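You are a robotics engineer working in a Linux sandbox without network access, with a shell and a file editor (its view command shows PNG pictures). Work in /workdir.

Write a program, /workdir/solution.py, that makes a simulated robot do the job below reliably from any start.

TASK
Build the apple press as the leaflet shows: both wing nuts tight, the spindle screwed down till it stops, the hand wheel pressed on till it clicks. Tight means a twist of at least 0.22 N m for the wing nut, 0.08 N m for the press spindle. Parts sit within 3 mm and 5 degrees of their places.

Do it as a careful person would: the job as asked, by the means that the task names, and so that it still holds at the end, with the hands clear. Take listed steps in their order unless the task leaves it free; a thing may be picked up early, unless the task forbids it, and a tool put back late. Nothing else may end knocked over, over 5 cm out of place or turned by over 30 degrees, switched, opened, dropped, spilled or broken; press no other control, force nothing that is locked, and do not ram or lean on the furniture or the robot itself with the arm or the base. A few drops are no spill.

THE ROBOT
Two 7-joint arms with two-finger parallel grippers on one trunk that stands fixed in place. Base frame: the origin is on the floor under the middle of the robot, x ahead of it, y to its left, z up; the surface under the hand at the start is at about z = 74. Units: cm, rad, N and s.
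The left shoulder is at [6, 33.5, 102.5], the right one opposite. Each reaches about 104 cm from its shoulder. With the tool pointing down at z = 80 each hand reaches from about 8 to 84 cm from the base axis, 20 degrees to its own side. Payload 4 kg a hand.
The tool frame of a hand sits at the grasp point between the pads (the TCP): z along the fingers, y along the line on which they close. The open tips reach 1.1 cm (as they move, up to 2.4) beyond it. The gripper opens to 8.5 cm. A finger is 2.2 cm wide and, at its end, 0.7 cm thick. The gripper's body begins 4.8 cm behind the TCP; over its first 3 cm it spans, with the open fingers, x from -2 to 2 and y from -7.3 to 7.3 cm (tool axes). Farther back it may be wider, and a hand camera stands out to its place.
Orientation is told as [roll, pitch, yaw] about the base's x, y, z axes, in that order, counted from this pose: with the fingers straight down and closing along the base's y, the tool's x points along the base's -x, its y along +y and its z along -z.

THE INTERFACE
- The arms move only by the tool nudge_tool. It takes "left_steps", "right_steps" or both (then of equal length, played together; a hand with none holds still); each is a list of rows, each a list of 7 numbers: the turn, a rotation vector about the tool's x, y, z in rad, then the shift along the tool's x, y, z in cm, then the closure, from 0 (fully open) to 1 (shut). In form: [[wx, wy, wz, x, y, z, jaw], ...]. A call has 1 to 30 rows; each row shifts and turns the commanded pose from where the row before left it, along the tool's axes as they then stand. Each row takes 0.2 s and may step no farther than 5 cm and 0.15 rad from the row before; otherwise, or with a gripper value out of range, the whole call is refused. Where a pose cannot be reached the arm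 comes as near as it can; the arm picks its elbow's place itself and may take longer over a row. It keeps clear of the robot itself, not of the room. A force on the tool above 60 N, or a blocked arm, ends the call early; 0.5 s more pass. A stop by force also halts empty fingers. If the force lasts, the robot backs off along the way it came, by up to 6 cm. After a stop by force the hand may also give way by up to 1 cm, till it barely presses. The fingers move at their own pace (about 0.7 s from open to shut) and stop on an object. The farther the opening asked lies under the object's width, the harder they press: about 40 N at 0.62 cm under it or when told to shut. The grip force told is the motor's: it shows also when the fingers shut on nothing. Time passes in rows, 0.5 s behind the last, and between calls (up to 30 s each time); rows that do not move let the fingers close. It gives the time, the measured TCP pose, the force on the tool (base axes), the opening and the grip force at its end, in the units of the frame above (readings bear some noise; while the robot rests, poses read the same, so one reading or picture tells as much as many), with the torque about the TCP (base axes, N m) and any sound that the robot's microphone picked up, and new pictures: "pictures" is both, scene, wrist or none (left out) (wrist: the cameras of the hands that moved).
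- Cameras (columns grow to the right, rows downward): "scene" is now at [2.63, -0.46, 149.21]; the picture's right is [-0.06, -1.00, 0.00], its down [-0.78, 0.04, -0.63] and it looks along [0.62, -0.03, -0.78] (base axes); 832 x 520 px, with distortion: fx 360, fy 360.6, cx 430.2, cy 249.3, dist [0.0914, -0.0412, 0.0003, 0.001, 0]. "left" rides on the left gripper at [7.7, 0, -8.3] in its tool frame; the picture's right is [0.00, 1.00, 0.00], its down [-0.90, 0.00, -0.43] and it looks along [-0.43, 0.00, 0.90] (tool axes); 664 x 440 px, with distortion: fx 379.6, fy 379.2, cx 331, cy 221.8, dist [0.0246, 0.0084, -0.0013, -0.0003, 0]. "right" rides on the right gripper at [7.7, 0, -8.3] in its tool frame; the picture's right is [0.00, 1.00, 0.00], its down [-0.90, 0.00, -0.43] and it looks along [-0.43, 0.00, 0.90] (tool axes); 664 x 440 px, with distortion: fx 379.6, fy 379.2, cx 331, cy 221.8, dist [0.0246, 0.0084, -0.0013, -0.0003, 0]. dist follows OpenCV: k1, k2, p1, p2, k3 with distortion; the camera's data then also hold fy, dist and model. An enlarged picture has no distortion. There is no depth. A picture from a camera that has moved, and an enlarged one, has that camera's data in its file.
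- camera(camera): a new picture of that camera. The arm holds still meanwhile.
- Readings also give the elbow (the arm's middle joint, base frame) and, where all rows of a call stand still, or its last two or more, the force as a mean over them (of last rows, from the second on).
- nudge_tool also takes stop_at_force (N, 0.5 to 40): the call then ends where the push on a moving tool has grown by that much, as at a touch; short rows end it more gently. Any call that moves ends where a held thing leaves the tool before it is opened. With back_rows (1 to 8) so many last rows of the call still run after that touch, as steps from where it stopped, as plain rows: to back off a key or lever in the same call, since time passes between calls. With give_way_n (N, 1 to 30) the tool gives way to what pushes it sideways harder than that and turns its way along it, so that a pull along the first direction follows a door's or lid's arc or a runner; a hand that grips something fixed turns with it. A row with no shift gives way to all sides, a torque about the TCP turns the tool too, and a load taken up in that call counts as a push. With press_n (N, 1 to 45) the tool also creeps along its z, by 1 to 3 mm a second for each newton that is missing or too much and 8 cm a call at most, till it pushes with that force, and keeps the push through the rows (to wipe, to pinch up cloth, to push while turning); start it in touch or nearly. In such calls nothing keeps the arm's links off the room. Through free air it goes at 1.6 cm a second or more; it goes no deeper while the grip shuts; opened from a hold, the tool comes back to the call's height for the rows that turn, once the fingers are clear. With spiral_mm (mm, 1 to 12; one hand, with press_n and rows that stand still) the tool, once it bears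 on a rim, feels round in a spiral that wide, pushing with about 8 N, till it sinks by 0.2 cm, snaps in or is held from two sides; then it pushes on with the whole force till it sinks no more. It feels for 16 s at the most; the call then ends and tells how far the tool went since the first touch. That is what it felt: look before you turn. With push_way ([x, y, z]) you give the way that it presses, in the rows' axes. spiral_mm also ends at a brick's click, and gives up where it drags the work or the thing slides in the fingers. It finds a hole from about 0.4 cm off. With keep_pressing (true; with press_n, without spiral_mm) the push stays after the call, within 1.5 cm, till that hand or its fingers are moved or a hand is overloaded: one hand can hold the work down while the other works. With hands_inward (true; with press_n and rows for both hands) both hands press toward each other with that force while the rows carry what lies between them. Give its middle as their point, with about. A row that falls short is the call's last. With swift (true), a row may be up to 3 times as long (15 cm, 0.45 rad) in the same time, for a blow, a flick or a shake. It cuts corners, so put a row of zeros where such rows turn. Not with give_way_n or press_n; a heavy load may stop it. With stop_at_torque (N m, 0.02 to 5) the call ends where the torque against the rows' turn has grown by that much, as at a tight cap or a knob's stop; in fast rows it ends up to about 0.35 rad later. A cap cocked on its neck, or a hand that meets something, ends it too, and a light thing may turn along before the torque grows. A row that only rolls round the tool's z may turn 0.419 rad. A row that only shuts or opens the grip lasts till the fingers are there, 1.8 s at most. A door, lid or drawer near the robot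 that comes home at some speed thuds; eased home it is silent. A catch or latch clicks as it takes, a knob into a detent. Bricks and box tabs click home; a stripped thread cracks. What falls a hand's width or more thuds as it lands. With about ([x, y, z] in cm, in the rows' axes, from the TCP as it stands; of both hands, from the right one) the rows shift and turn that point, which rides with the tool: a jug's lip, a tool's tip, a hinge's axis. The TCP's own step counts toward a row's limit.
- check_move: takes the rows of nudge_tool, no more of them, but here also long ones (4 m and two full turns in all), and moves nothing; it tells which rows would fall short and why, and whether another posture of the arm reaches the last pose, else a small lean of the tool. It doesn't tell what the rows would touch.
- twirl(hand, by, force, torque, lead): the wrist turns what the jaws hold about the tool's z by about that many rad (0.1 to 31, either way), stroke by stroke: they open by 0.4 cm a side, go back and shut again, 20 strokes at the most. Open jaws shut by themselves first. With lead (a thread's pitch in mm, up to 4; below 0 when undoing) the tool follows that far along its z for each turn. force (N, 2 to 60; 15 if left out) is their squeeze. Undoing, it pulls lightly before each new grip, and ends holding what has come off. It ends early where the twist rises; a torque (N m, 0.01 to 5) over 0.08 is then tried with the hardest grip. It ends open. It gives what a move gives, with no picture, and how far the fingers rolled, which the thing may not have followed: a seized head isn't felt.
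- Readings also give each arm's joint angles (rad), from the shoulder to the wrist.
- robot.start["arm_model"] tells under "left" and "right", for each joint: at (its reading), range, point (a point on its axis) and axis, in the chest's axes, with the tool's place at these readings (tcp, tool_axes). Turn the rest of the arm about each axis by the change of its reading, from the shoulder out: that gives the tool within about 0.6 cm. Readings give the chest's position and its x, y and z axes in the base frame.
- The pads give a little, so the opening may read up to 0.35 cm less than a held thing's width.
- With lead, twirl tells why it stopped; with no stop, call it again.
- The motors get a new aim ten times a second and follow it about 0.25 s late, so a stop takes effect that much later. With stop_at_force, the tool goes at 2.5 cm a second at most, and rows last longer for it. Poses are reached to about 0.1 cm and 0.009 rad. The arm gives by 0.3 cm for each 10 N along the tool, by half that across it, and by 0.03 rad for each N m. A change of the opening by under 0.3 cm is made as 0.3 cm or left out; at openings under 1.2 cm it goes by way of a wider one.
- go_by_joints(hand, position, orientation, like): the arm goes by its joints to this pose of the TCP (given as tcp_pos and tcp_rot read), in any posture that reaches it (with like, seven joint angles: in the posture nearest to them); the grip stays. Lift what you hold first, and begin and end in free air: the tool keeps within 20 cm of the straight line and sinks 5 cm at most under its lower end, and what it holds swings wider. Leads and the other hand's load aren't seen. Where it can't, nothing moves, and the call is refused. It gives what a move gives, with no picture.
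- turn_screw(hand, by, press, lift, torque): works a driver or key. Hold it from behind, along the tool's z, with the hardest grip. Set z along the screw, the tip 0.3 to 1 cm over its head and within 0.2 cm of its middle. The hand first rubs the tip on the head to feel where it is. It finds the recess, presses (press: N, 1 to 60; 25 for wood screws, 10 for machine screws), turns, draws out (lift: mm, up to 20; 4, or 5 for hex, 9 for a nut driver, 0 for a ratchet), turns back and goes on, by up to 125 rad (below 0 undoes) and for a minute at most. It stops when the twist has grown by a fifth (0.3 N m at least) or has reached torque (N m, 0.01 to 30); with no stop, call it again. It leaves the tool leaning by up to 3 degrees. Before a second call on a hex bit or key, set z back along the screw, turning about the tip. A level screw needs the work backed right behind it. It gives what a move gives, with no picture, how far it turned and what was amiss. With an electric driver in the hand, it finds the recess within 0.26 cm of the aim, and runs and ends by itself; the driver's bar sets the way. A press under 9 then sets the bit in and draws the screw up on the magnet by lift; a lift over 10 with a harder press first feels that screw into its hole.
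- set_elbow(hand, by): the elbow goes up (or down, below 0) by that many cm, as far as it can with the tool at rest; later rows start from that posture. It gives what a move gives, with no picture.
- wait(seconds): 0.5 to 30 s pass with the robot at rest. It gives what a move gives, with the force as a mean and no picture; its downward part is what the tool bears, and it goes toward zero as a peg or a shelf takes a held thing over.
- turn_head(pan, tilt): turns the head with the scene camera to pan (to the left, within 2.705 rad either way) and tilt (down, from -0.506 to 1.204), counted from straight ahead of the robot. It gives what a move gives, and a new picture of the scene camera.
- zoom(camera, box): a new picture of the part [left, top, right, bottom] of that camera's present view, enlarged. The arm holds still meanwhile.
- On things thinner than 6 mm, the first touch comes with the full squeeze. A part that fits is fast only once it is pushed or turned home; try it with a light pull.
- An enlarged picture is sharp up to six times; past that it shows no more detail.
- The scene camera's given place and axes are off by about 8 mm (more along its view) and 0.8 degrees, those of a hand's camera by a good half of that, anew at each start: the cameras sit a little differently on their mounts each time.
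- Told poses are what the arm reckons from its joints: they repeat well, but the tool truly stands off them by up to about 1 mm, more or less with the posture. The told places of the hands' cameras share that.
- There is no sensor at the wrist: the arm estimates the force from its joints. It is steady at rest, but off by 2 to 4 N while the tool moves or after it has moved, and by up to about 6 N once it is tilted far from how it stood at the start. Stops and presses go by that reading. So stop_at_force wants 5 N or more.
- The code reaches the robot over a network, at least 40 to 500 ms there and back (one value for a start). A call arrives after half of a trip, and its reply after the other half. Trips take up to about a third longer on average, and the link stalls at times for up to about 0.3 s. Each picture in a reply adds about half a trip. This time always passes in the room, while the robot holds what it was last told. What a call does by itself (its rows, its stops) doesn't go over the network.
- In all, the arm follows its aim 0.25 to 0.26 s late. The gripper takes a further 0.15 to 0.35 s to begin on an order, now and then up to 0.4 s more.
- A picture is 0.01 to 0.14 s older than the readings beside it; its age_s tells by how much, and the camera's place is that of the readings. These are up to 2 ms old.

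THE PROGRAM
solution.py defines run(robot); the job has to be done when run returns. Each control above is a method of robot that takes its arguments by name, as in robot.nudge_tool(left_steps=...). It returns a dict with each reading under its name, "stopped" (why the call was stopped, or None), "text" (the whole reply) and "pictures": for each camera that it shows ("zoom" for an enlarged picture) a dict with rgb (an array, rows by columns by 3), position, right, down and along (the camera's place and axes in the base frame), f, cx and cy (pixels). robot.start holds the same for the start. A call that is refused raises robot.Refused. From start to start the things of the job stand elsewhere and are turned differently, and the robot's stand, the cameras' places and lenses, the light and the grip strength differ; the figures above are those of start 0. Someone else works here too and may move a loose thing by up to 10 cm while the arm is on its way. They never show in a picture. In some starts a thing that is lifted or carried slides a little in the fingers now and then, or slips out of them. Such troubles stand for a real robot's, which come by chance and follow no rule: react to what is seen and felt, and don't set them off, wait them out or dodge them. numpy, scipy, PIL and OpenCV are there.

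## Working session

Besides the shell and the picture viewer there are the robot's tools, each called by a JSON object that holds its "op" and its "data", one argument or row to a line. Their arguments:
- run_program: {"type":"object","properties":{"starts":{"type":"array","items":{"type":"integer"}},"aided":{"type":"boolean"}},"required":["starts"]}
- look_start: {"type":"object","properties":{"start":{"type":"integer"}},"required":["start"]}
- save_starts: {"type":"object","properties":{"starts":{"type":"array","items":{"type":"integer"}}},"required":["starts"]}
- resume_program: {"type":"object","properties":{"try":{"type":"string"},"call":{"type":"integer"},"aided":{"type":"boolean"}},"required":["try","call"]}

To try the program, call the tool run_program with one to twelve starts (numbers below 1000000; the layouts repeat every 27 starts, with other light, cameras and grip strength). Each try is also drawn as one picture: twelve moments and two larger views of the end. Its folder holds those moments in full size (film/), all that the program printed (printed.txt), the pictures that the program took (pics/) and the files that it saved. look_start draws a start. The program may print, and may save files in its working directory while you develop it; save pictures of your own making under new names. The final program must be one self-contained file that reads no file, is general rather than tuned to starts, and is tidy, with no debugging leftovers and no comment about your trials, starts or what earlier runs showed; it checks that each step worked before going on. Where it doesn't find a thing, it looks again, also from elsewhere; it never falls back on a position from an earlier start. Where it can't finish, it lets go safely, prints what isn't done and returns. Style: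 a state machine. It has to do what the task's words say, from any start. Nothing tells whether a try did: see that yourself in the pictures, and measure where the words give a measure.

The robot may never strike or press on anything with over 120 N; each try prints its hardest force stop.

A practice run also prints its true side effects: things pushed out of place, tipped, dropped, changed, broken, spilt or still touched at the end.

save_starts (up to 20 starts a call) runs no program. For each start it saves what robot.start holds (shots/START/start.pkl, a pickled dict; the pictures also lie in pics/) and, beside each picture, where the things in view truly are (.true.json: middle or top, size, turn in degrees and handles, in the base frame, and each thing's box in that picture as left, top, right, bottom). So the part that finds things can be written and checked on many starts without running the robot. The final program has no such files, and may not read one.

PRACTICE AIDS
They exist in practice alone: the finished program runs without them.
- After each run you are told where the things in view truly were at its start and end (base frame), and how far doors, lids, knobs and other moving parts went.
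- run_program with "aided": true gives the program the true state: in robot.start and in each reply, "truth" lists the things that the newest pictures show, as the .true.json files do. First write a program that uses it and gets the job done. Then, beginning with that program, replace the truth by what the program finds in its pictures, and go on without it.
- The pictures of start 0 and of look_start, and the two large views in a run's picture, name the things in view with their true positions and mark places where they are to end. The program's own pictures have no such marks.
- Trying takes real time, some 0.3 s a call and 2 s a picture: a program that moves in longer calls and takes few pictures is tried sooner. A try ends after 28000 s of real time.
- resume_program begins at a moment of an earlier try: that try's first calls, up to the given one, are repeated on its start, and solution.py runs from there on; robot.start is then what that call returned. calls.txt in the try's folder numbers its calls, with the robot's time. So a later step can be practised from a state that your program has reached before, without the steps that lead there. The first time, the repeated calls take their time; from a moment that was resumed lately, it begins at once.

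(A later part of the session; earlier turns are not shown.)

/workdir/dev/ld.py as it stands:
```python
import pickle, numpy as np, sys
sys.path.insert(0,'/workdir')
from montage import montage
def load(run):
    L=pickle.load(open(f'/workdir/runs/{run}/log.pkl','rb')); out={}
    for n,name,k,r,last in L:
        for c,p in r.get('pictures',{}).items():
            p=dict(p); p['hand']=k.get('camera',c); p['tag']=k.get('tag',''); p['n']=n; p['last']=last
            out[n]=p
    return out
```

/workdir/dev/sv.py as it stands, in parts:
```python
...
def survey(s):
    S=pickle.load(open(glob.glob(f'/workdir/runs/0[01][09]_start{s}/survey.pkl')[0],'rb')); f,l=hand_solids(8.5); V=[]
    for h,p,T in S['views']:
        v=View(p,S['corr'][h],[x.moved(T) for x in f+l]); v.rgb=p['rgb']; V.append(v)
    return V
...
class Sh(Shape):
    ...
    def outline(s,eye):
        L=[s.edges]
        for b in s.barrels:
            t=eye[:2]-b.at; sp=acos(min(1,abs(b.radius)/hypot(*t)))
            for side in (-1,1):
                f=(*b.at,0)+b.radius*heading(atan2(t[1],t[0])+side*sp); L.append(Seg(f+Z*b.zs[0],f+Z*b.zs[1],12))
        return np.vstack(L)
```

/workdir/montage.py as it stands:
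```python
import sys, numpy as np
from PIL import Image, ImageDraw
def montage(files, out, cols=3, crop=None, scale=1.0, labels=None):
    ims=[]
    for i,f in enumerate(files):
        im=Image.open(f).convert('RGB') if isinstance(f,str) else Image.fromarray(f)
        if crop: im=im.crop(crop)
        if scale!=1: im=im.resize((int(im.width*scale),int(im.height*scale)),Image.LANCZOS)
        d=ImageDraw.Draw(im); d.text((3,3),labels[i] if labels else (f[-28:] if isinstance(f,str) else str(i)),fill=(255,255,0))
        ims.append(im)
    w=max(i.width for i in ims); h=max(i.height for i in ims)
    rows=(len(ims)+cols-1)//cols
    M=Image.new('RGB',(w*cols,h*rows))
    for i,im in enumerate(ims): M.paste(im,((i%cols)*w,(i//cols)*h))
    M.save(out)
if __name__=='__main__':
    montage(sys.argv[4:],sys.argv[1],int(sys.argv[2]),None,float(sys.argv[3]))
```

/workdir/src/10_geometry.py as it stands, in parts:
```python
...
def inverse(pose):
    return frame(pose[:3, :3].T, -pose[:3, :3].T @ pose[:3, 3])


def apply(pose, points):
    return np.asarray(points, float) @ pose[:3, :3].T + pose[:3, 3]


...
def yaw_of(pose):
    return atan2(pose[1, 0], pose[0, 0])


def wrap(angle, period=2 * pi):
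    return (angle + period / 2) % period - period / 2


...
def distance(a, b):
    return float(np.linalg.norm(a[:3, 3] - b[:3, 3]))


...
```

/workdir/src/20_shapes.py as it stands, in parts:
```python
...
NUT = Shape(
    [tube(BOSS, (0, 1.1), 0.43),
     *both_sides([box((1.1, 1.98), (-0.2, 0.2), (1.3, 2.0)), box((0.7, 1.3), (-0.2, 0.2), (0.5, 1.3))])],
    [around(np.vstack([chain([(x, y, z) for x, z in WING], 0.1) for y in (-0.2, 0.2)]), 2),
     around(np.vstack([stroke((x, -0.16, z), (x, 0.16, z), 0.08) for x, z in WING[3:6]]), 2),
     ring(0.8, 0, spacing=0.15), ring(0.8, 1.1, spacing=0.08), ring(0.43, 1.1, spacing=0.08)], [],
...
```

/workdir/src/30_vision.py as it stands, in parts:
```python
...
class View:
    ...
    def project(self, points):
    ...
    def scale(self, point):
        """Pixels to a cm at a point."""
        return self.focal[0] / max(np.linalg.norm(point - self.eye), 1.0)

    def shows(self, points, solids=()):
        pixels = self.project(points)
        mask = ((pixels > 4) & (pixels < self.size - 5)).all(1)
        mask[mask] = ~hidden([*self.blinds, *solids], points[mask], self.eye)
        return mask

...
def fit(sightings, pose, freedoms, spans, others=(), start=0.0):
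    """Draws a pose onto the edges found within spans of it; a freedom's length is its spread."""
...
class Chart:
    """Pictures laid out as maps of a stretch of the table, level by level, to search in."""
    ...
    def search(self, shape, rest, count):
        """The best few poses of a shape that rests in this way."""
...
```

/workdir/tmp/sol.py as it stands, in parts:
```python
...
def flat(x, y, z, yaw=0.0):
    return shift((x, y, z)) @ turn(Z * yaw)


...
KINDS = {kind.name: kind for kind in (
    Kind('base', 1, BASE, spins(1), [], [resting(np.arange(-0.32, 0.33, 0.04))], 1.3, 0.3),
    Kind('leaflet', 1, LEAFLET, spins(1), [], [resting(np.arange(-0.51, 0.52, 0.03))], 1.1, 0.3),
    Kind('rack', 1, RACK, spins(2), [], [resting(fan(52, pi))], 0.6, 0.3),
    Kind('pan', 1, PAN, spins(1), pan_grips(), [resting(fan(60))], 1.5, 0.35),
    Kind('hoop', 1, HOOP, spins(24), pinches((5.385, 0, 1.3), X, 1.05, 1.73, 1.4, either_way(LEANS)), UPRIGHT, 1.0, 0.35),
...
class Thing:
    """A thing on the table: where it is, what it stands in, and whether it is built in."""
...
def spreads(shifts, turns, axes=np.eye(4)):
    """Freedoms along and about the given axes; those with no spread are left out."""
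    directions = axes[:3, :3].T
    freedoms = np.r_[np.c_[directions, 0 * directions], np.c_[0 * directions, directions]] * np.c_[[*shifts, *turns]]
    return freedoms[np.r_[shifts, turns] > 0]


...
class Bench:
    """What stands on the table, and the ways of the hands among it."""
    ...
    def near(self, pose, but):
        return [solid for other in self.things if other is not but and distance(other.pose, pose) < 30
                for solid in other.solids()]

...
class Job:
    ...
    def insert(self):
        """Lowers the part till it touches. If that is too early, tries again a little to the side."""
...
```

```bash
cd /workdir && cat build.py dev/hook.py dev/offline.py tmp/t.py; cat dev/rv.py dev/sv.py dev/brief.py; ls runs
```

```text
"""python3 build.py [dev files...] [X.snap] [--lib|--final] -> solution.py (dev hook unless --final); tmp/sol.py for import"""
import sys,glob,base64,zlib
args=[a for a in sys.argv[1:] if not a.startswith('--')]
src=''.join(open(f).read() for f in sorted(glob.glob('/workdir/src/*.py')))
open('/workdir/tmp/sol.py','w').write(src)
def piece(f): return '_SNAP=globals().get("_SNAP",[])+[%r]\n'%base64.b64encode(zlib.compress(open(f,'rb').read())) if f.endswith('.snap') else open(f).read()
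if '--lib' not in sys.argv:
    out=src if '--final' in sys.argv else src+''.join('\n\n'+piece(f) for f in args)+'\n\n'+open('/workdir/dev/hook.py').read()
    open('/workdir/solution.py','w').write(out)
# ---- dev hook (not part of the final program)
import pickle as _pk, traceback as _tb, time as _tm, os as _os, base64 as _b64, zlib as _zl, types as _ty
_LOG=open('log.txt','w'); _REC=[]; _STATE={'clock':0,'n':0,'truth':None,'stop':None}; _os.makedirs('dbg',exist_ok=True)
_G=globals()
def note(*a):
    with np.printoptions(precision=3,suppress=True,linewidth=200):
        print('[%d %.0f]'%(_STATE['n'],_STATE['clock']),*[('%.3f'%x if isinstance(x,float) else x) for x in a],file=_LOG,flush=True)
class _Proxy:
    def __init__(s,r): s._r=r; s.start=r.start; s.Refused=r.Refused
    def __getattr__(s,name):
        f=getattr(s._r,name)
        def call(**k):
            _STATE['n']+=1
            if len(_REC)>_G.get('_MOST',1500): raise RuntimeError('too many calls')
            try: r=f(**k)
            except s.Refused as e:
                _REC.append((name,k,('refused',str(e)))); note('REFUSED',name,e); raise
            _STATE['clock']=r.get('clock',_STATE['clock']); _STATE['truth']=r.get('truth',_STATE['truth'])
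            q=dict(r); q['pictures']={c:{**p,'rgb':None} for c,p in r.get('pictures',{}).items()}
            _REC.append((name,k,q))
            extra=[l for l in r['text'].split('\n') if l and not l.startswith(('clock','left_','right_','chest','head pan','every row','truth','picture')) and 'joints allow' not in l]
            if r['stopped'] or (extra and name not in('zoom','camera')):
                h='left' if 'left_steps' in k or k.get('hand')=='left' else 'right'
                note('  <%s>'%name,'|'.join(extra).replace('the force on the tool changed by as much as was asked','FORCE').replace("; the commanded pose now lies on the row's line, as far along as the tool got",'')[:300],'F',np.array(r.get(h+'_contact_force',0)),'T',np.array(r.get(h+'_torque',0)))
            return r
        return call
def _named():
    d={}
    for k,kind in KINDS.items():
        d[id(kind)]=('kind',k); d[id(kind.shape)]=('shape',k)
        for i,r in enumerate(kind.rests): d[id(r)]=('rest',k,i)
    for i,s in enumerate(STEPS): d[id(s)]=('step',i)
    return d
def _freeze(o,memo,named):
    if id(o) in named: return ('@named',named[id(o)])
    if isinstance(o,_Proxy): return ('@robot',)
    if isinstance(o,_ty.MethodType): return ('@method',_freeze(o.__self__,memo,named),o.__name__)
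    if isinstance(o,tuple) and hasattr(o,'_fields'): return ('@nt',type(o).__name__,{k:_freeze(v,memo,named) for k,v in o._asdict().items()})
    if type(o) in (list,tuple,set): return ('@'+type(o).__name__,[_freeze(v,memo,named) for v in o])
    if isinstance(o,dict): return ('@dict',type(o).__name__,[(_freeze(k,memo,named),_freeze(v,memo,named)) for k,v in o.items()])
    if isinstance(o,Exception): return ('@trouble',str(o),_freeze(getattr(o,'doubt',None),memo,named))
    if _G.get(type(o).__name__) is type(o) and hasattr(o,'__dict__'):
        if type(o).__name__ in('View','Chart'): return None
        if id(o) not in memo: memo[id(o)]=None; memo[id(o)]=(type(o).__name__,{k:_freeze(v,memo,named) for k,v in o.__dict__.items()})
        return ('@obj',id(o))
    return o
def _thaw(f,memo,live,robot):
    if not isinstance(f,tuple): return f
    t=lambda x:_thaw(x,memo,live,robot); k=f[0]
    if k=='@named':
        n=f[1]; return STEPS[n[1]] if n[0]=='step' else KINDS[n[1]] if n[0]=='kind' else KINDS[n[1]].shape if n[0]=='shape' else KINDS[n[1]].rests[n[2]]
    if k=='@robot': return robot
    if k=='@trouble': return Trouble(f[1],t(f[2]))
    if k=='@method': return getattr(t(f[1]),f[2])
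    if k=='@nt':
        c=_G[f[1]]; return c(**{a:t(b) for a,b in f[2].items() if a in c._fields})
    if k in('@list','@tuple','@set'): return {'@list':list,'@tuple':tuple,'@set':set}[k](t(v) for v in f[1])
    if k=='@dict': return (dict if f[1]=='dict' else _G[f[1]])({t(a):t(b) for a,b in f[2]})
    if f[1] not in live:
        c,d=memo[f[1]]; live[f[1]]=o=object.__new__(_G[c]); o.__dict__.update({a:t(b) for a,b in d.items()})
    return live[f[1]]
_vinit=View.__init__
def _view_init(s,picture,*a,**k): _vinit(s,picture,*a,**k); s.rgb=picture['rgb']; s.n=_STATE['n']
View.__init__=_view_init
def _delta(a,b): return 'd',(b[:3,3]-a[:3,3]),'deg',np.degrees(turn_between(a,b)).round(1)
_match=Bench.match
def _dev_match(s,views,thing,freedoms,pose=None):
    m=_match(s,views,thing,freedoms,pose); note('   match',thing.name,'sup %.2f n %d'%(m.support,m.count),*_delta(thing.pose if pose is None else pose,m.pose))
    for v in views:
        if not hasattr(v,'dbg'): v.dbg=v.rgb.copy(); v.best={}
        if v.best.get(id(thing),-1)>m.support: continue
        if id(thing) in v.best: v.dbg=v.rgb.copy()
        v.best[id(thing)]=m.support
        for u in v.project(v.outline(thing.shape,m.pose,s.solids(thing))[0]): cv2.circle(v.dbg,(int(u[0]*16),int(u[1]*16)),12,(0,255,255) if not thing.built and thing.name!='base' else (0,255,0),-1,cv2.LINE_AA,4)
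        cv2.imwrite('dbg/%04d.jpg'%v.n,v.dbg[...,::-1])
    return m
Bench.match=_dev_match
_find=Bench.find
def _dev_find(s,chart,kind,*a,**k):
    t=_find(s,chart,kind,*a,**k); note('   find',kind.name,None if t is None else (t[:3,3],round(np.degrees(yaw_of(t))),t[2,:3])); return t
Bench.find=_dev_find
def _lean(T): return round(np.degrees(acos(min(1,-T[2,2]))))
_twist=Hand.twist
def _dev_twist(s): t=_twist(s); note('     twist',float(t),'F',s.force,'sq',s.squeeze,'q6 %.2f q7 %.2f'%(s.joints[5],s.wound())); return t
Hand.twist=_dev_twist
def _wrap_state(name):
    f=getattr(Job,name)
    def g(s):
        memo={}; top=_freeze(s,memo,_named()); _pk.dump((top,memo,_STATE['n'],name),open('dbg/%04d_%s.snap'%(_STATE['n'],name),'wb'))
        p=getattr(s,'plan',None); t=_tm.process_time()
        if name=='approach': note('== PLAN',getattr(s,'number',None),p.thing.name,p.thing.pose[:3,3],p.hand.side,'w %.1f cost %.1f'%(p.grip.width,p.cost),'lean',_lean(p.thing.pose@p.grip.tool),_lean(p.goal.anchor.pose@p.offset@p.grip.tool),'' if p.goal.final else 'STAGE')
        if name in('search','survey','recover','finish'): note('>>',name)
        if _STATE['stop'] and _STATE['stop'](s,name): note('dev stop'); return None
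        nominal=p and p.thing.pose
        try: r=f(s)
        except Trouble as e: note('!! TROUBLE in',name,':',e); raise
        extra=()
        if p and name=='grasp': extra=('gap',p.hand.gap,'sq',p.hand.squeeze,'F',p.hand.force)
        if p and name=='insert': extra=_delta(p.goal.anchor.pose@p.offset,p.thing.pose)
        if name.startswith('reach'): extra=(s.hand.side,'lean',_lean(s.hand.aim))
        if name.startswith(('turn','press')): extra=(s.strokes,'at',apply(inverse(s.bench.named('base')[0].pose),s.thing.pose[:3,3]))
        if p and name=='inspect' and _STATE['truth']:
            c=apply(p.thing.pose,(p.thing.shape.skin.min(0)+p.thing.shape.skin.max(0))/2); q=min(_STATE['truth'],key=lambda q:np.linalg.norm(q['centre']-c)); note('   truth',q['name'],q['centre']-c,q['yaw'],'tilt',q['tilt'],q['foot_top_z'])
        if extra or _tm.process_time()-t>8: note('  ',name,*extra,'cpu %.0f'%(_tm.process_time()-t))
        return r
    g.__name__=name; setattr(Job,name,g)
for _n in ('prepare','survey','choose','approach','grasp','carry','align','insert','reach_nut','turn_nut','reach_spindle','turn_spindle','press_wheel','advance','release','inspect','search','recover','check','finish'):
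    if hasattr(Job,_n): _wrap_state(_n)
if '_STOP' in _G: _STATE['stop']=_STOP
_run=run
def run(robot):
    try:
        P=_Proxy(robot)
        if '_SNAP' in _G:
            cands=[]
            for z in _SNAP:
                top,memo,n,name=_pk.loads(_zl.decompress(_b64.b64decode(z))); job=_thaw(top,memo,{},P); job.state=getattr(job,name)
                cands.append((sum(np.linalg.norm(h.pose[:3,3]-robot.start[h.side+'_tcp_pos']) for h in job.bench.hands if h.side+'_tcp_pos' in robot.start),n,job))
            e,_STATE['n'],job=min(cands,key=lambda c:c[0]); note('resume, off',e)
            _G.get('_resume',lambda j:j.run())(job)
        else: _run(P)
    except Exception as e: note(_tb.format_exc() if not isinstance(e,Trouble) else 'END'); print('DEV CRASH',repr(e)[:200])
    finally:
        note('cpu',_tm.process_time()); st=dict(robot.start); st['pictures']={}
        _pk.dump((st,_REC),open('rec.pkl','wb'))
"""plans the whole job on the stored layouts, with routes; python3 dev/offline.py [starts]"""
import sys; sys.path.insert(0,'/workdir/dev')
from sv import *
F=pickle.load(open('/workdir/tmp/found.pkl','rb'))
class Rb: start=pickle.load(open('/workdir/shots/0/start.pkl','rb'))
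def lean(T): return round(np.degrees(acos(min(1,-T[2,2]))))
def setup(s):
    j=Job(Rb); b=j.bench
    for k,L in F[s].items():
        for T in L: b.things.append(Thing(KINDS[k],T))
    b.hull=cv2.convexHull(np.float32(np.vstack([t.skin()[:,:2] for t in b.things]))); r=b.named('rack')[0]
    b.things+=[Thing(KINDS['stave'],r.pose@p,r) for p in POCKETS]
    for h in b.hands: h.aim=h.pose=h.parking()
    return j
def play(j,out):
    b=j.bench; base=b.named('base')[0]
    for _ in range(45):
        if j.number==len(STEPS): break
        st=STEPS[j.number]
        try: j.choose()
        except Trouble as e:
            out.append('%s:---'%st.part); th=j.loose(st.part)[0]; th.pose=base.pose@st.offset; th.built=True; j.number+=1; continue
        p=j.plan; th=p.thing; h=p.hand; T=p.goal.anchor.pose@p.offset; flag=''
        for o in b.hands:
            if o is not h: o.aim=o.parking()
        h.opening=p.grip.width+p.grip.spare; V=b.vantage(h,th.pose@p.grip.tool)
        if b.route(h,V) is None: flag+='!A'
        h.aim=V; h.gap=h.opening
        if b.route(h,backed(th.pose@p.grip.tool,3)) is None: flag+='!G'
        h.aim=lifted(th.pose@p.grip.tool,th.rise); h.load,h.in_hand=th,inverse(p.grip.tool); h.gap=h.opening=p.grip.width
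        if b.route(h,lifted(T@p.grip.tool,p.goal.rise)) is None: flag+='!C'
        out.append('%s%s:%s%d/%d%s=%.1f%s'%(th.name[:2],'' if p.goal.final else '*',h.side[0].upper(),lean(th.pose@p.grip.tool),lean(T@p.grip.tool),'d' if p.grip.drop else 'e' if p.grip.width==2.6 else 'r' if p.grip.rough else '',p.cost,flag))
        h.load=None; th.pose=T; h.gap=h.opening=p.grip.width+p.grip.spare; h.aim=backed(lifted(T@p.grip.tool,p.grip.drop),3); V=b.vantage(h,backed(h.aim,-3))
        if b.route(h,V) is None: out[-1]+='!I'
        h.aim=V; th.carrier=None if p.goal.anchor is b else p.goal.anchor; th.rise=max(LIFT,p.goal.rise)
        if p.goal.final:
            th.built=True; j.number+=1
            try:
                if th.name=='nut':
                    g,V=plan_pointing(b.hands,apply(T,Z*FORK_HEIGHT),FORK_GAP,HOVER); g.gap=g.opening=FORK_GAP; th.pose=lifted(T,-0.8)
                if th.name=='spindle':
                    g,V=plan_strokes(b.hands,th,b.obstacles(th)); V=backed(V,3); g.gap=g.opening=3.9; th.pose=lifted(T,-1.08)
                if th.name=='wheel':
                    g,V=plan_pointing(b.hands,apply(T,Z*HUB),0,HOVER); g.gap=g.opening=0; V=V@turn(Z*pi/2)
                if st.fasten:
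                    for o in b.hands:
                        if o is not g: o.aim=o.parking()
                    out[-1]+='[%s%d%s]'%(g.side[0].upper(),lean(V),'' if b.route(g,V) else '!'); g.aim=V
            except Trouble as e: out[-1]+='[!%s]'%e
if __name__=='__main__':
  for s in [int(a) for a in sys.argv[1:]] or STARTS:
    t=time.time(); j=setup(s); out=[]; play(j,out)
    print(s,j.bench.named('base')[0].pose[:2,3].round(),' '.join(out),'%.0fs'%(time.time()-t),flush=True)
import sys; sys.path.insert(0,'/workdir/dev')
from sv import *
import offline as O, sol
F=O.F
for s in [int(a) for a in sys.argv[1:]]:
    t=time.time(); V=survey(s); b=Bench(O.Rb); ch=Chart(V,(36,-72),(104,72),0.25); out=[]
    log=[]; f0=sol.fit
    def f(*a,**k): m=f0(*a,**k); log.append(m); return m
    sol.fit=f
    for kind in KINDS.values():
        for i in range(kind.count if kind.name!='stave' else 0):
            log.clear(); p=b.find(ch,kind)
            if p is None: out.append(kind.name+':NONE'); continue
            b.things.append(Thing(kind,p)); d=min(distance(p,q) for q in F[s][kind.name]); sup=[m.support for m in log if m.pose is p][0]
            out.append('%s %.2f%s'%(kind.name[:2],sup,' OFF %.1f'%d if d>0.25 else ''))
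            if kind.name=='rack': b.things+=[Thing(KINDS['stave'],p@q,b.things[-1]) for q in POCKETS]
    sol.fit=f0
    print(s,' '.join(out),'%.0fs'%(time.time()-t),flush=True)
"""Views of a run: R=Run('011_start10'); R.view(n); R.job(n)"""
from sv import *
import sol,os,types
from PIL import Image
_h=open('/workdir/dev/hook.py').read(); _G=sol.__dict__; _ty=types
exec(_h[_h.index('def _thaw'):_h.index('_vinit=')])
class Run:
    def __init__(s,name):
        s.d=glob.glob(f'/workdir/runs/{name}*')[0]; s.start,s.rec=pickle.load(open(s.d+'/rec.pkl','rb'))
        s.snaps=sorted(glob.glob(s.d+'/dbg/*.snap'),key=lambda f:(int(os.path.basename(f)[:4]),os.path.getmtime(f))); s.n0=int(open(s.d+'/log.txt').readline()[1:].split()[0]) if 'resume' in open(s.d+'/log.txt').readline() else 0
        fs=sorted(glob.glob(s.d+'/pics/*.png'),key=lambda f:int(os.path.basename(f).split('_')[0])); ns=[s.n0+1+i for i,c in enumerate(s.rec) if c[0] in('zoom','camera')]
        s.pics=dict(zip(ns[::-1],fs[::-1]))
    def job(s,n,name=''):
        f=(s.snaps[:1]+[f for f in s.snaps if int(os.path.basename(f)[:4])<=n and name in os.path.basename(f)])[-1]; top,memo,_,_=pickle.load(open(f,'rb')); return _thaw(top,memo,{},None)
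    def call(s,n): return s.rec[n-1-s.n0]
    def hand(s,n,side=None):
        name,k,r=s.call(n); side=side or k.get('camera') or k.get('hand') or ('left' if 'left_steps' in k else 'right')
        while side+'_tcp_rot' not in r: n-=1; r=s.call(n)[2] if n>s.n0 else s.start
        j=s.job(max(n,36)); h=j.bench.hands[side=='right']; h.load=None; h.read(r); return h
    def view(s,n):
        name,k,r=s.call(n); p=dict(list(r['pictures'].values())[0]); h=s.hand(n)
        p['rgb']=np.array(Image.open(s.pics[n]).convert('RGB'))
        v=View(p,h.correction,h.solids(),h.ground); v.rgb=p['rgb']; v.hand=h; return v
def show(ims,cols=2,scale=1.0): print('shown'); montage(ims,'/workdir/tmp/a.png',cols,None,scale)
def states(R,name,kind=None):
    for f in R.snaps:
        if '_'+name in f:
            n=int(os.path.basename(f)[:4]); j=R.job(n,name)
            if j.plan and (kind is None or j.plan.thing.name in kind): yield n,j
def centre(th,T): return apply(T,(th.shape.skin.min(0)+th.shape.skin.max(0))/2)
def truth(R,n,c):
    t=R.call(n)[2].get('truth'); return t and min(t,key=lambda q:np.linalg.norm(q['centre']-c))
import sys,pickle,time,json,glob; sys.path[:0]=['/workdir/tmp','/workdir/dev','/workdir']
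from sol import *
from montage import montage
np.set_printoptions(precision=3,suppress=True,linewidth=170)
LEVEL=np.eye(6)[[0,1,5]]
STARTS=(0,1,3,4,5,7,10,12,15,16,20,23,25)
def survey(s):
    S=pickle.load(open(glob.glob(f'/workdir/runs/0[01][09]_start{s}/survey.pkl')[0],'rb')); f,l=hand_solids(8.5); V=[]
    for h,p,T in S['views']:
        v=View(p,S['corr'][h],[x.moved(T) for x in f+l]); v.rgb=p['rgb']; V.append(v)
    return V
def overlay(v,items,rgb=None,r=0.7):
    im=(v.rgb if rgb is None else rgb).copy()
    for shape,pose,others in items:
        for u in v.project(v.outline(shape,pose,others)[0]): cv2.circle(im,(int(u[0]*16),int(u[1]*16)),int(r*16),(0,255,255),-1,cv2.LINE_AA,4)
    return im
def mosaic(V,z=75,cell=0.2,low=(38,-75),high=(105,75)):
    g=np.stack(np.meshgrid(np.arange(high[1],low[1],-cell),np.arange(high[0],low[0],-cell))[::-1],-1); P=np.dstack([g,np.full(g.shape[:2],z)])
    out=np.zeros(P.shape,np.uint8); best=np.zeros(P.shape[:2])
    for v in V:
        w=v.shows(P.reshape(-1,3)).reshape(best.shape)*unit(v.eye-P)[...,2]; m=w>best; out[m]=sample(v.rgb,v.project(P))[m]; best=np.maximum(best,w)
    return out
from ld import load
_P=None
def close(n):
    global _P
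    _P=_P or load('004_start0'); p=_P[n]; h=p['hand']
    c={'right':[-0.0018,-0.0045,-0.0044,-0.512,-0.12,0.05],'left':[-0.0155,-0.0015,-0.0013,-0.25,-0.12,0.0]}[h]
    T=frame(Rotation.from_euler('xyz',p['last'][h+'_tcp_rot']).as_matrix(),p['last'][h+'_tcp_pos'])@DOWN; f,l=hand_solids(8.5)
    v=View(p,shift(c[3:])@turn(c[:3]),[x.moved(T) for x in f+l]); v.rgb=p['rgb']; return v
from scipy.optimize import least_squares
def measure(cases,build,par,free,spans=(0.25,0.15,0.1,0.06,0.05),dof=LEVEL,quiet=False):
    """cases: list of [views, pose]; build(par)->Shape (same point count!)"""
    par=dict(par); nf=len(free); K=len(dof); x=np.r_[[par[k] for k in free],np.zeros(K*len(cases))]
    def un(x): q=dict(par); q.update(zip(free,x[:nf])); return q
    def pose(x,i): return displace(cases[i][1],x[nf+K*i:nf+K*i+K]@dof)
    for sp in spans:
        sh=build(un(x)); obs=[]
        for i,(V,_) in enumerate(cases):
            T=pose(x,i)
            for v in V:
                e=moved(sh.outline(apply(inverse(T),v.eye)),T); m=v.shows(e[:,:3],sh.placed(T))
                if m.sum()<5: continue
                u=v.project(e[m,:3]); t=unit(v.project(e[m,:3]+.01*e[m,3:])-u); n=np.c_[-t[:,1],t[:,0]]
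                o,c=v.nearest_edges(u,n,max(1.5,sp*v.scale(T[:3,3]))); obs.append((i,v,m,u+n*o[:,None],n,c))
        def res(x):
            s=build(un(x)); R=[]
            for i,v,m,e,n,c in obs:
                T=pose(x,i); R.append(((v.project(apply(T,s.outline(apply(inverse(T),v.eye))[m,:3]))-e)*n).sum(1)*c)
            return np.concatenate(R+[(x-x0)*0.5])
        x0=x.copy(); x=least_squares(res,x,loss='cauchy',f_scale=0.6,max_nfev=8).x
    par=un(x); r=res(x)
    if not quiet: print({k:round(float(par[k]),3) for k in free},'med %.2f'%np.median(np.abs(r[r!=0])))
    return par,[pose(x,i) for i in range(len(cases))]
def Ring(r,z,at=(0,0),n=60,gap=0.):
    a=gap+(2*pi-2*gap)*(np.arange(n)+.5)/n; return np.c_[at[0]+r*np.cos(a),at[1]+r*np.sin(a),np.full(n,z),-np.sin(a),np.cos(a),0*a]
def Seg(a,b,n=10):
    a,b=np.array(a,float),np.array(b,float); return np.c_[a+(b-a)*((np.arange(n)[:,None]+.5)/n),np.tile(unit(b-a),(n,1))]
def Rect(xs,ys,z,n=20):
    c=[(xs[i],ys[j],z) for i,j in ((0,0),(1,0),(1,1),(0,1),(0,0))]; return np.vstack([Seg(a,b,n) for a,b in zip(c,c[1:])])
class Sh(Shape):
    def __init__(s,solids,edges,barrels=()): s.solids=list(solids); s.edges=np.vstack(edges); s.barrels=list(barrels); s.marks=[]
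    def outline(s,eye):
        L=[s.edges]
        for b in s.barrels:
            t=eye[:2]-b.at; sp=acos(min(1,abs(b.radius)/hypot(*t)))
            for side in (-1,1):
                f=(*b.at,0)+b.radius*heading(atan2(t[1],t[0])+side*sp); L.append(Seg(f+Z*b.zs[0],f+Z*b.zs[1],12))
        return np.vstack(L)
import sys,glob,re
# one line per move; python3 dev/brief.py NNN[_startS] [from call] [to call]
lo,hi=[int(a) for a in sys.argv[2:4]]+[0,10**6][len(sys.argv[2:4]):]
for d in sorted(glob.glob('/workdir/runs/%s*'%sys.argv[1])):
    print('#',d.split('/')[-1]); line=''; best={}
    for l in open(d+'/log.txt'):
        l=re.sub(' +',' ',l.strip()).replace('[ ','[').replace(' ]',']'); l=re.sub(r'(\d\.\d\d)\d',r'\1',l); n=l.split(']')[0][1:].split(' ')[0]; t=l.split('] ',1)[-1]
        if n.isdigit() and not lo<=int(n)<=hi: continue
        if t.startswith('== PLAN'): print(line); w=t.split(); line='%s %s%s %s'%(n,w[3][:3],'*' if 'STAGE' in t else '',[x for x in w if x in('left','right')][0][0].upper())+'/'.join(t.split('lean ')[1].split()[:2]); fast=0
        elif t.startswith('match'):
            w=t.split()
            if not globals().get('fast'): line+=' %s%s'%(w[1][0],w[3][1:])
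        elif t.startswith('reach'): fast=1; line+=' {'+' '.join(t.split()[1:4])+'}'
        elif t.startswith('turn'): line+=' %.2f'%float(t.split(']')[0].split()[-1])
        elif t.startswith('twist'): pass
        elif t.startswith('truth'): line+=' T'+t[t.index('['):t.index(']')+1]+'t'+t.split('tilt ')[1].split()[0]
        elif t.startswith('insert d'): line+=' i%.2f'%float(t.split(']')[0].split()[-1])
        elif t.startswith(('find','grasp','insert','survey','cpu','choose','END','>> recover')) or 'FORCE' in t and 'heard' not in t: pass
        elif 'torque' in t: line+=' tq'
        else: line+=' |'+n+' '+t.replace('; the commanded pose is now the measured one','')[:130]
    print(line)
001_start0
003_start0
004_start0
005_start1
005_start2
005_start3
005_start7
007_start0
008_start0
008_start7
009_start0
010_start1
010_start10
010_start12
010_start15
010_start16
010_start20
010_start23
010_start25
010_start3
010_start4
010_start5
010_start7
011_start10
012_start10
012_start15
013_start10
014_start1
014_start12
014_start16
014_start23
014_start4
014_start5
015_start5
016_start5
017_start5
018_start5
019_start5
020_start12
020_start23
020_start25
020_start5
```

```bash
cd /workdir && python3 build.py --lib && (OMP_NUM_THREADS=1 nohup python3 dev/offline.py 0 3 20 7 25 > tmp/off1.txt 2>&1 &) ; cat > tmp/t2.py <<'E'
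import sys; sys.path.insert(0,'/workdir/dev')
from sv import *
import offline as O, sol
F=O.F
for s in [int(a) for a in sys.argv[1:]]:
    V=survey(s); b=Bench(O.Rb); ch=Chart(V,(36,-72),(104,72),0.25)
    for k in KINDS:
        if k in('spindle','nut','stave'): continue
        for T in F[s][k]: b.things.append(Thing(KINDS[k],T))
    for k in ('spindle','nut'):
        kind=KINDS[k]; out=[]
        for sc,p in ch.search(kind.shape,kind.rests[0],5):
            m=fit([(v,kind.shape) for v in V],p,spreads((.3,.3,0),(0,0,.1)),(0.4,0.25,0.15,0.1),b.near(p,None))
            q=min(F[s][k],key=lambda q:distance(q,m.pose))
            out.append('%.2f/%.2f/n%d d%.1f'%(sc,m.support,m.count,distance(q,m.pose))+(str((inverse(q)@m.pose)[:3,3].round(2)) if k=='spindle' and distance(q,m.pose)<2 else ''))
        print(s,k,' | '.join(out),flush=True)
E
OMP_NUM_THREADS=1 python3 tmp/t2.py 0 1 3 4 5 7 10 12 15 16 20 23 25
```

```text
0 spindle 1.38/0.47/n323 d0.1[ 0.1   0.   -0.08] | 0.94/0.33/n274 d24.4 | 0.93/0.34/n298 d23.1 | 0.88/0.34/n243 d16.1 | 0.88/0.35/n299 d27.0
0 nut 1.38/0.55/n717 d0.0 | 1.32/0.52/n332 d0.1 | 0.94/0.20/n374 d2.2 | 0.89/0.24/n666 d1.5 | 0.88/0.22/n182 d68.9
1 spindle 1.37/0.44/n402 d0.8[-0.81 -0.   -0.04] | 0.89/0.22/n594 d29.7 | 0.87/0.27/n239 d46.9 | 0.86/0.47/n152 d84.3 | 0.85/0.39/n181 d45.0
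1 nut 1.25/0.64/n765 d0.0 | 1.18/0.71/n444 d0.0 | 0.82/0.24/n442 d2.2 | 0.75/0.21/n727 d1.3 | 0.72/0.19/n740 d1.7
3 spindle 1.25/0.44/n278 d0.1[-0.13 -0.   -0.07] | 0.92/0.24/n166 d41.5 | 0.87/0.23/n265 d42.2 | 0.86/0.31/n162 d49.4 | 0.85/0.30/n277 d29.5
3 nut 1.23/0.56/n976 d0.0 | 1.17/0.49/n823 d0.0 | 0.89/0.16/n973 d1.4 | 0.80/0.18/n895 d2.0 | 0.79/0.18/n845 d1.6
4 spindle 1.37/0.50/n330 d0.9[ 0.87 -0.01 -0.04] | 0.99/0.33/n191 d29.8 | 0.87/0.28/n223 d17.4 | 0.85/0.31/n243 d28.5 | 0.85/0.26/n276 d20.4
4 nut 1.31/0.64/n671 d0.0 | 1.29/0.63/n422 d0.0 | 0.93/0.28/n450 d1.8 | 0.90/0.25/n462 d1.1 | 0.90/0.22/n613 d2.1
5 spindle 1.27/0.48/n536 d0.1[ 0.05 -0.   -0.07] | 0.91/0.34/n235 d45.9 | 0.83/0.33/n237 d46.8 | 0.81/0.26/n195 d38.8 | 0.79/0.28/n364 d22.0
5 nut 1.21/0.54/n515 d0.0 | 1.04/0.57/n771 d0.0 | 0.81/0.25/n509 d1.7 | 0.75/0.20/n565 d2.0 | 0.70/0.19/n798 d1.7
7 spindle 1.24/0.38/n550 d0.4[-0.4  0.  -0.1] | 0.97/0.32/n164 d33.4 | 0.86/0.36/n202 d28.3 | 0.83/0.35/n236 d30.3 | 0.78/0.40/n231 d34.9
7 nut 1.34/0.79/n431 d0.1 | 1.27/0.66/n763 d0.0 | 0.96/0.23/n769 d1.9 | 0.96/0.26/n465 d1.4 | 0.90/0.37/n441 d2.4
10 spindle 1.33/0.55/n498 d0.1[-0.01  0.   -0.08] | 0.85/0.29/n345 d20.0 | 0.81/0.34/n481 d1.3[ 0.   -0.17  1.27] | 0.81/0.27/n227 d40.6 | 0.79/0.34/n224 d49.1
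10 nut 1.34/0.62/n610 d0.0 | 1.22/0.68/n415 d0.0 | 0.88/0.26/n616 d2.0 | 0.85/0.26/n371 d2.1 | 0.84/0.27/n419 d1.4
12 spindle 1.34/0.58/n336 d0.4[ 0.42 -0.   -0.08] | 0.95/0.37/n215 d43.4 | 0.89/0.34/n234 d49.8 | 0.88/0.29/n468 d28.7 | 0.86/0.32/n234 d49.0
12 nut 1.35/0.72/n358 d0.0 | 1.33/0.70/n451 d0.0 | 0.96/0.19/n420 d1.5 | 0.89/0.23/n307 d1.7 | 0.89/0.20/n181 d62.9
15 spindle 1.38/0.53/n435 d0.6[-0.58 -0.   -0.05] | 0.93/0.38/n205 d45.0 | 0.87/0.38/n196 d40.0 | 0.83/0.24/n416 d15.3 | 0.81/0.32/n272 d42.8
15 nut 1.40/0.70/n684 d0.0 | 1.30/0.68/n444 d0.0 | 0.89/0.26/n545 d1.6 | 0.89/0.24/n710 d1.5 | 0.83/0.30/n639 d2.6
16 spindle 1.34/0.41/n423 d0.1[ 0.03  0.01 -0.15] | 0.89/0.30/n169 d11.8 | 0.83/0.30/n312 d16.3 | 0.81/0.56/n129 d55.4 | 0.79/0.28/n300 d14.1
16 nut 1.41/0.54/n752 d0.0 | 1.13/0.56/n772 d0.0 | 0.94/0.23/n750 d1.0 | 0.93/0.21/n763 d1.4 | 0.91/0.26/n723 d2.1
20 spindle 1.38/0.44/n330 d0.1[ 0.05  0.   -0.09] | 0.95/0.41/n214 d44.2 | 0.92/0.30/n422 d31.5 | 0.85/0.44/n225 d34.9 | 0.84/0.32/n244 d31.6
20 nut 1.34/0.75/n316 d0.0 | 1.24/0.81/n413 d0.0 | 0.91/0.29/n179 d118.6 | 0.87/0.30/n174 d118.8 | 0.87/0.29/n345 d2.6
23 spindle 1.39/0.47/n617 d0.4[ 0.43  0.   -0.09] | 0.95/0.38/n206 d46.4 | 0.85/0.34/n202 d44.8 | 0.83/0.26/n262 d40.6 | 0.82/0.30/n452 d22.9
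23 nut 1.21/0.57/n682 d0.1 | 0.84/0.25/n622 d1.7 | 0.81/0.24/n691 d1.1 | 0.76/0.54/n352 d45.9 | 0.74/0.34/n350 d44.8
25 spindle 1.35/0.53/n167 d0.5[-0.54 -0.   -0.08] | 0.94/0.35/n188 d57.4 | 0.88/0.26/n488 d35.0 | 0.83/0.38/n245 d52.6 | 0.82/0.27/n376 d26.2
25 nut 1.38/0.65/n407 d0.0 | 1.32/0.61/n488 d0.0 | 0.99/0.25/n391 d1.4 | 0.97/0.20/n562 d1.5 | 0.94/0.22/n484 d1.5
```

```bash
cd /workdir && cat > tmp/t3.py <<'E'
import sys; sys.path.insert(0,'/workdir/dev')
from sv import *
import offline as O, sol
F=O.F; ims=[]
def crop(v,im,p,w=8):
    u=v.project(p[None])[0]; r=w*v.scale(p); M=np.array([[120/r,0,120-u[0]*120/r],[0,120/r,120-u[1]*120/r]])
    return cv2.warpAffine(im,M,(240,240),flags=cv2.INTER_CUBIC),M
def draw(v,sh,poses,p,w):
    im,M=crop(v,v.rgb,p,w)
    for T,c in zip(poses,((0,255,255),(255,255,0))):
        for u in v.project(v.outline(sh,T,[])[0]): u=M@[*u,1]; cv2.circle(im,(int(u[0]),int(u[1])),0,c,-1)
    return im
for s in (1,4,15):
    V=survey(s); b=Bench(O.Rb); ch=Chart(V,(36,-72),(104,72),0.25); kind=KINDS['spindle']
    sc,p=ch.search(kind.shape,kind.rests[0],5)[0]
    m=fit([(v,kind.shape) for v in V],p,spreads((.3,.3,0),(0,0,.1)),(0.4,0.25,0.15,0.1),[])
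    q=F[s]['spindle'][0]; c=apply(q,Z*4.5); print(s,np.degrees(wrap(yaw_of(q)-yaw_of(m.pose))),(inverse(q)@p)[:3,3],apply(inverse(q)@m.pose,Z*7.2))
    vs=[v for v in V if v.shows(c[None])[0]]; vs=sorted(vs,key=lambda v:-v.scale(c))[:2]
    ims+=[draw(v,kind.shape,[m.pose,q],c,6) for v in vs]
V=survey(23); print(F[23]['nut'][0][:3,3],F[23]['nut'][1][:3,3])
for q in F[23]['nut']:
    c=q[:3,3]; vs=[v for v in V if v.shows(c[None])[0]]; vs=sorted(vs,key=lambda v:-v.scale(c))[:3]
    ims+=[draw(v,NUT,[q],c,6) for v in vs]
montage(ims,'/workdir/tmp/a.png',6,None,1.0)
E
rm -f tmp/a.png; OMP_NUM_THREADS=1 python3 tmp/t3.py; cat tmp/off1.txt
```

```text
1 -5.411642695397644 [-0.501  0.005 -0.122] [-0.14   0.035  7.127]
4 5.7219957256516425 [ 0.55   0.007 -0.136] [0.158 0.035 7.125]
15 -3.8895572795288404 [-0.226  0.008 -0.147] [-0.092  0.034  7.138]
[ 55.61  -13.599  74.75 ] [ 56.181 -16.414  74.75 ]
0 [68. -5.] nu*:R20/20r=8.2 cu:R0/0=0.0 pa:R15/15=0.1 st:R40/40=0.7 st:R12/12=0.5 st:L12/12=0.7 st:R15/15=0.5 st:L15/15=1.0 st:L18/18=0.6 st:L12/12=0.3 st:L12/12=0.3 st:L4/4=0.7 st:L12/12=0.3 ho:L15/15=1.1 pl:L22/22=0.1 be:R28/28=0.9 nu:R24/66=1.7[R0] nu:R24/66=3.7[L4] sp:R58/25=1.0[R22] wh:R22/22=0.9[R8] 23s
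3 [73.  5.] sp*:R32/32r=8.9 cu:R8/8=0.0 pa:R15/15=0.1 st:R32/32d=4.6 st:L32/32d=4.9 st:L12/12=0.9 st*:L15/15=6.6 st:L46/46d=3.5 st:L15/15=1.4 st:L15/15=0.5 st:L12/12=0.3 st:L12/12=0.3 st:L8/8=0.5 st:L8/8=0.4 ho:L15/15=1.2 pl:L22/22=0.1 be:L34/34=1.8 nu:R20/70=1.8[R12] nu:R20/70=1.8[L6] sp:R22/61=0.8[L34] wh:R46/46=1.5[L15] 29s
20 [73. -0.] cu:R0/0=0.0 pa:R15/15=0.1 st:R32/32d=4.5 st:L32/32d=4.8 st:L12/12=1.4 st*:L0/0=6.6 st:R52/52d=3.5 st:R46/46d=3.5 st:L22/22=0.7 st:L15/15=0.5 st:L15/15=0.5 st:L8/8=1.2 st:L15/15=0.7 ho:L34/34=1.3 pl:L28/28=0.2 be:L46/46=1.7 nu:R24/66=1.7[R9] nu:R20/70=1.9[L9] sp:R19/68=2.0[L40] wh:R46/46=1.7[L18] 27s
```

View /workdir/tmp/a.png

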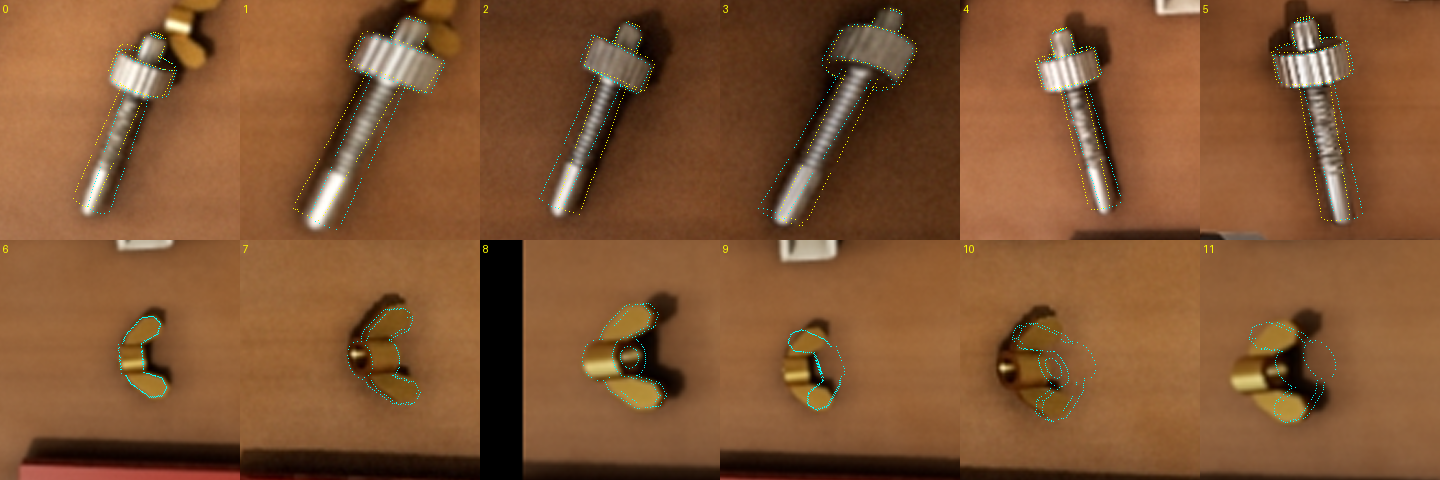

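```bash
cd /workdir && grep -n "find\|PLAN.*nut" runs/020_start23/log.txt | head -20; python3 - <<'E'
import json,glob
for f in glob.glob('/workdir/shots/23/pics/*.true.json'):
    d=json.load(open(f)); d=d if isinstance(d,list) else d.get('things',d)
    for t in d:
        if 'nut' in t['name']: print(f[-20:],t['name'],t.get('centre',t))
E
cat tmp/off1.txt | tail -2
```

```text
2:[32 63]    find base (array([67.775, 10.156, 74.   ]), 0, array([0., 0., 1.]))
3:[32 63]    find leaflet (array([90.711, 15.381, 74.   ]), -7, array([0., 0., 1.]))
4:[32 63]    find rack (array([61.532, 34.866, 74.   ]), 175, array([0., 0., 1.]))
5:[32 63]    find pan (array([ 71.976, -14.23 ,  74.   ]), -177, array([0., 0., 1.]))
6:[32 63]    find hoop (array([77.584, 32.442, 74.   ]), 0, array([0., 0., 1.]))
7:[32 63]    find plate (array([56.064, 56.842, 74.   ]), 0, array([0., 0., 1.]))
8:[32 63]    find stand (array([ 67.149, -29.431,  74.   ]), 0, array([0., 0., 1.]))
9:[32 63]    find beam (array([ 48.433, -20.391,  74.   ]), 178, array([0., 0., 1.]))
10:[32 63]    find wheel (array([ 93.771, -22.434,  74.   ]), 0, array([0., 0., 1.]))
11:[32 63]    find spindle (array([ 72.363, -29.989,  74.57 ]), 91, array([0.   , 0.991, 0.135]))
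12:[32 63]    find cup (array([ 61.764, -41.979,  74.   ]), 0, array([0., 0., 1.]))
13:[32 63]    find nut (array([50.217, 31.905, 74.75 ]), 0, array([0., 1., 0.]))
14:[32 63]    find nut (array([ 55.527, -13.705,  74.75 ]), 6, array([0., 1., 0.]))
164:[327 673] == PLAN 15 nut [50.217 31.905 74.75 ] left w 4.0 cost 1.7 lean 22 68 
303:[509 1042] == PLAN 16 nut [ 55.527 -13.705  74.75 ] right w 4.0 cost 1.8 lean 22 68 
/000_scene.true.json wing nut [50.0, 30.7, 74.7]
/000_right.true.json wing nut [50.0, 30.7, 74.7]
s/000_left.true.json wing nut [50.0, 30.7, 74.7]
20 [73. -0.] cu:R0/0=0.0 pa:R15/15=0.1 st:R32/32d=4.5 st:L32/32d=4.8 st:L12/12=1.4 st*:L0/0=6.6 st:R52/52d=3.5 st:R46/46d=3.5 st:L22/22=0.7 st:L15/15=0.5 st:L15/15=0.5 st:L8/8=1.2 st:L15/15=0.7 ho:L34/34=1.3 pl:L28/28=0.2 be:L46/46=1.7 nu:R24/66=1.7[R9] nu:R20/70=1.9[L9] sp:R19/68=2.0[L40] wh:R46/46=1.7[L18] 27s
7 [68. 15.] cu:R8/8=0.0 pa*:R34/34=3.5 pa:R22/22=0.1 st:L28/28=0.6 st:L4/4=0.4 st:L4/4=0.1 st:L12/12=0.9 st:L8/8=0.1 st:L4/4=0.0 st:L0/0=0.0 st:L0/0=0.0 st:L0/0=0.0 st:L0/0=0.0 ho:L15/15=1.1 pl:L8/8=0.0 be:L15/15=0.7 nu:L32/58=3.4[L4] nu*:R20/20r=7.6 nu:R24/66=1.8[L0] sp:L19/68=4.7[L15] wh:R34/34=1.2[L2] 34s
```

```bash
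cd /workdir && python3 - <<'E'
import pickle,sys
sys.path[:0]=['tmp']
from sol import *
F=pickle.load(open('tmp/found.pkl','rb'))
F[23]['nut'][1]=flat(50.217,31.905,0,0)@KINDS['nut'].rests[0].pose
pickle.dump(F,open('tmp/found.pkl','wb'))
E
cat tmp/off1.txt | tail -1; python3 build.py
```

```text
25 [73.  0.] cu:R0/0=0.0 pa:R15/15=0.1 st:R32/32d=4.5 st:R12/12=1.9 st:L12/12=1.3 st*:L18/18=6.6 st:R52/52d=3.5 st*:L0/0=6.5 st:R46/46d=3.5 st:L22/22=0.7 st:L15/15=0.5 st:L15/15=0.5 st:L8/8=1.2 st:L15/15=0.7 ho:L34/34=1.3 pl:L34/34=0.3 be:L46/46=1.8 nu:R24/66=1.7[R9] nu:R24/66=1.8[L9] sp*:R40/40=4.4 sp:R15/68=0.8[L40] wh:R34/34=1.2[L18] 32s
```

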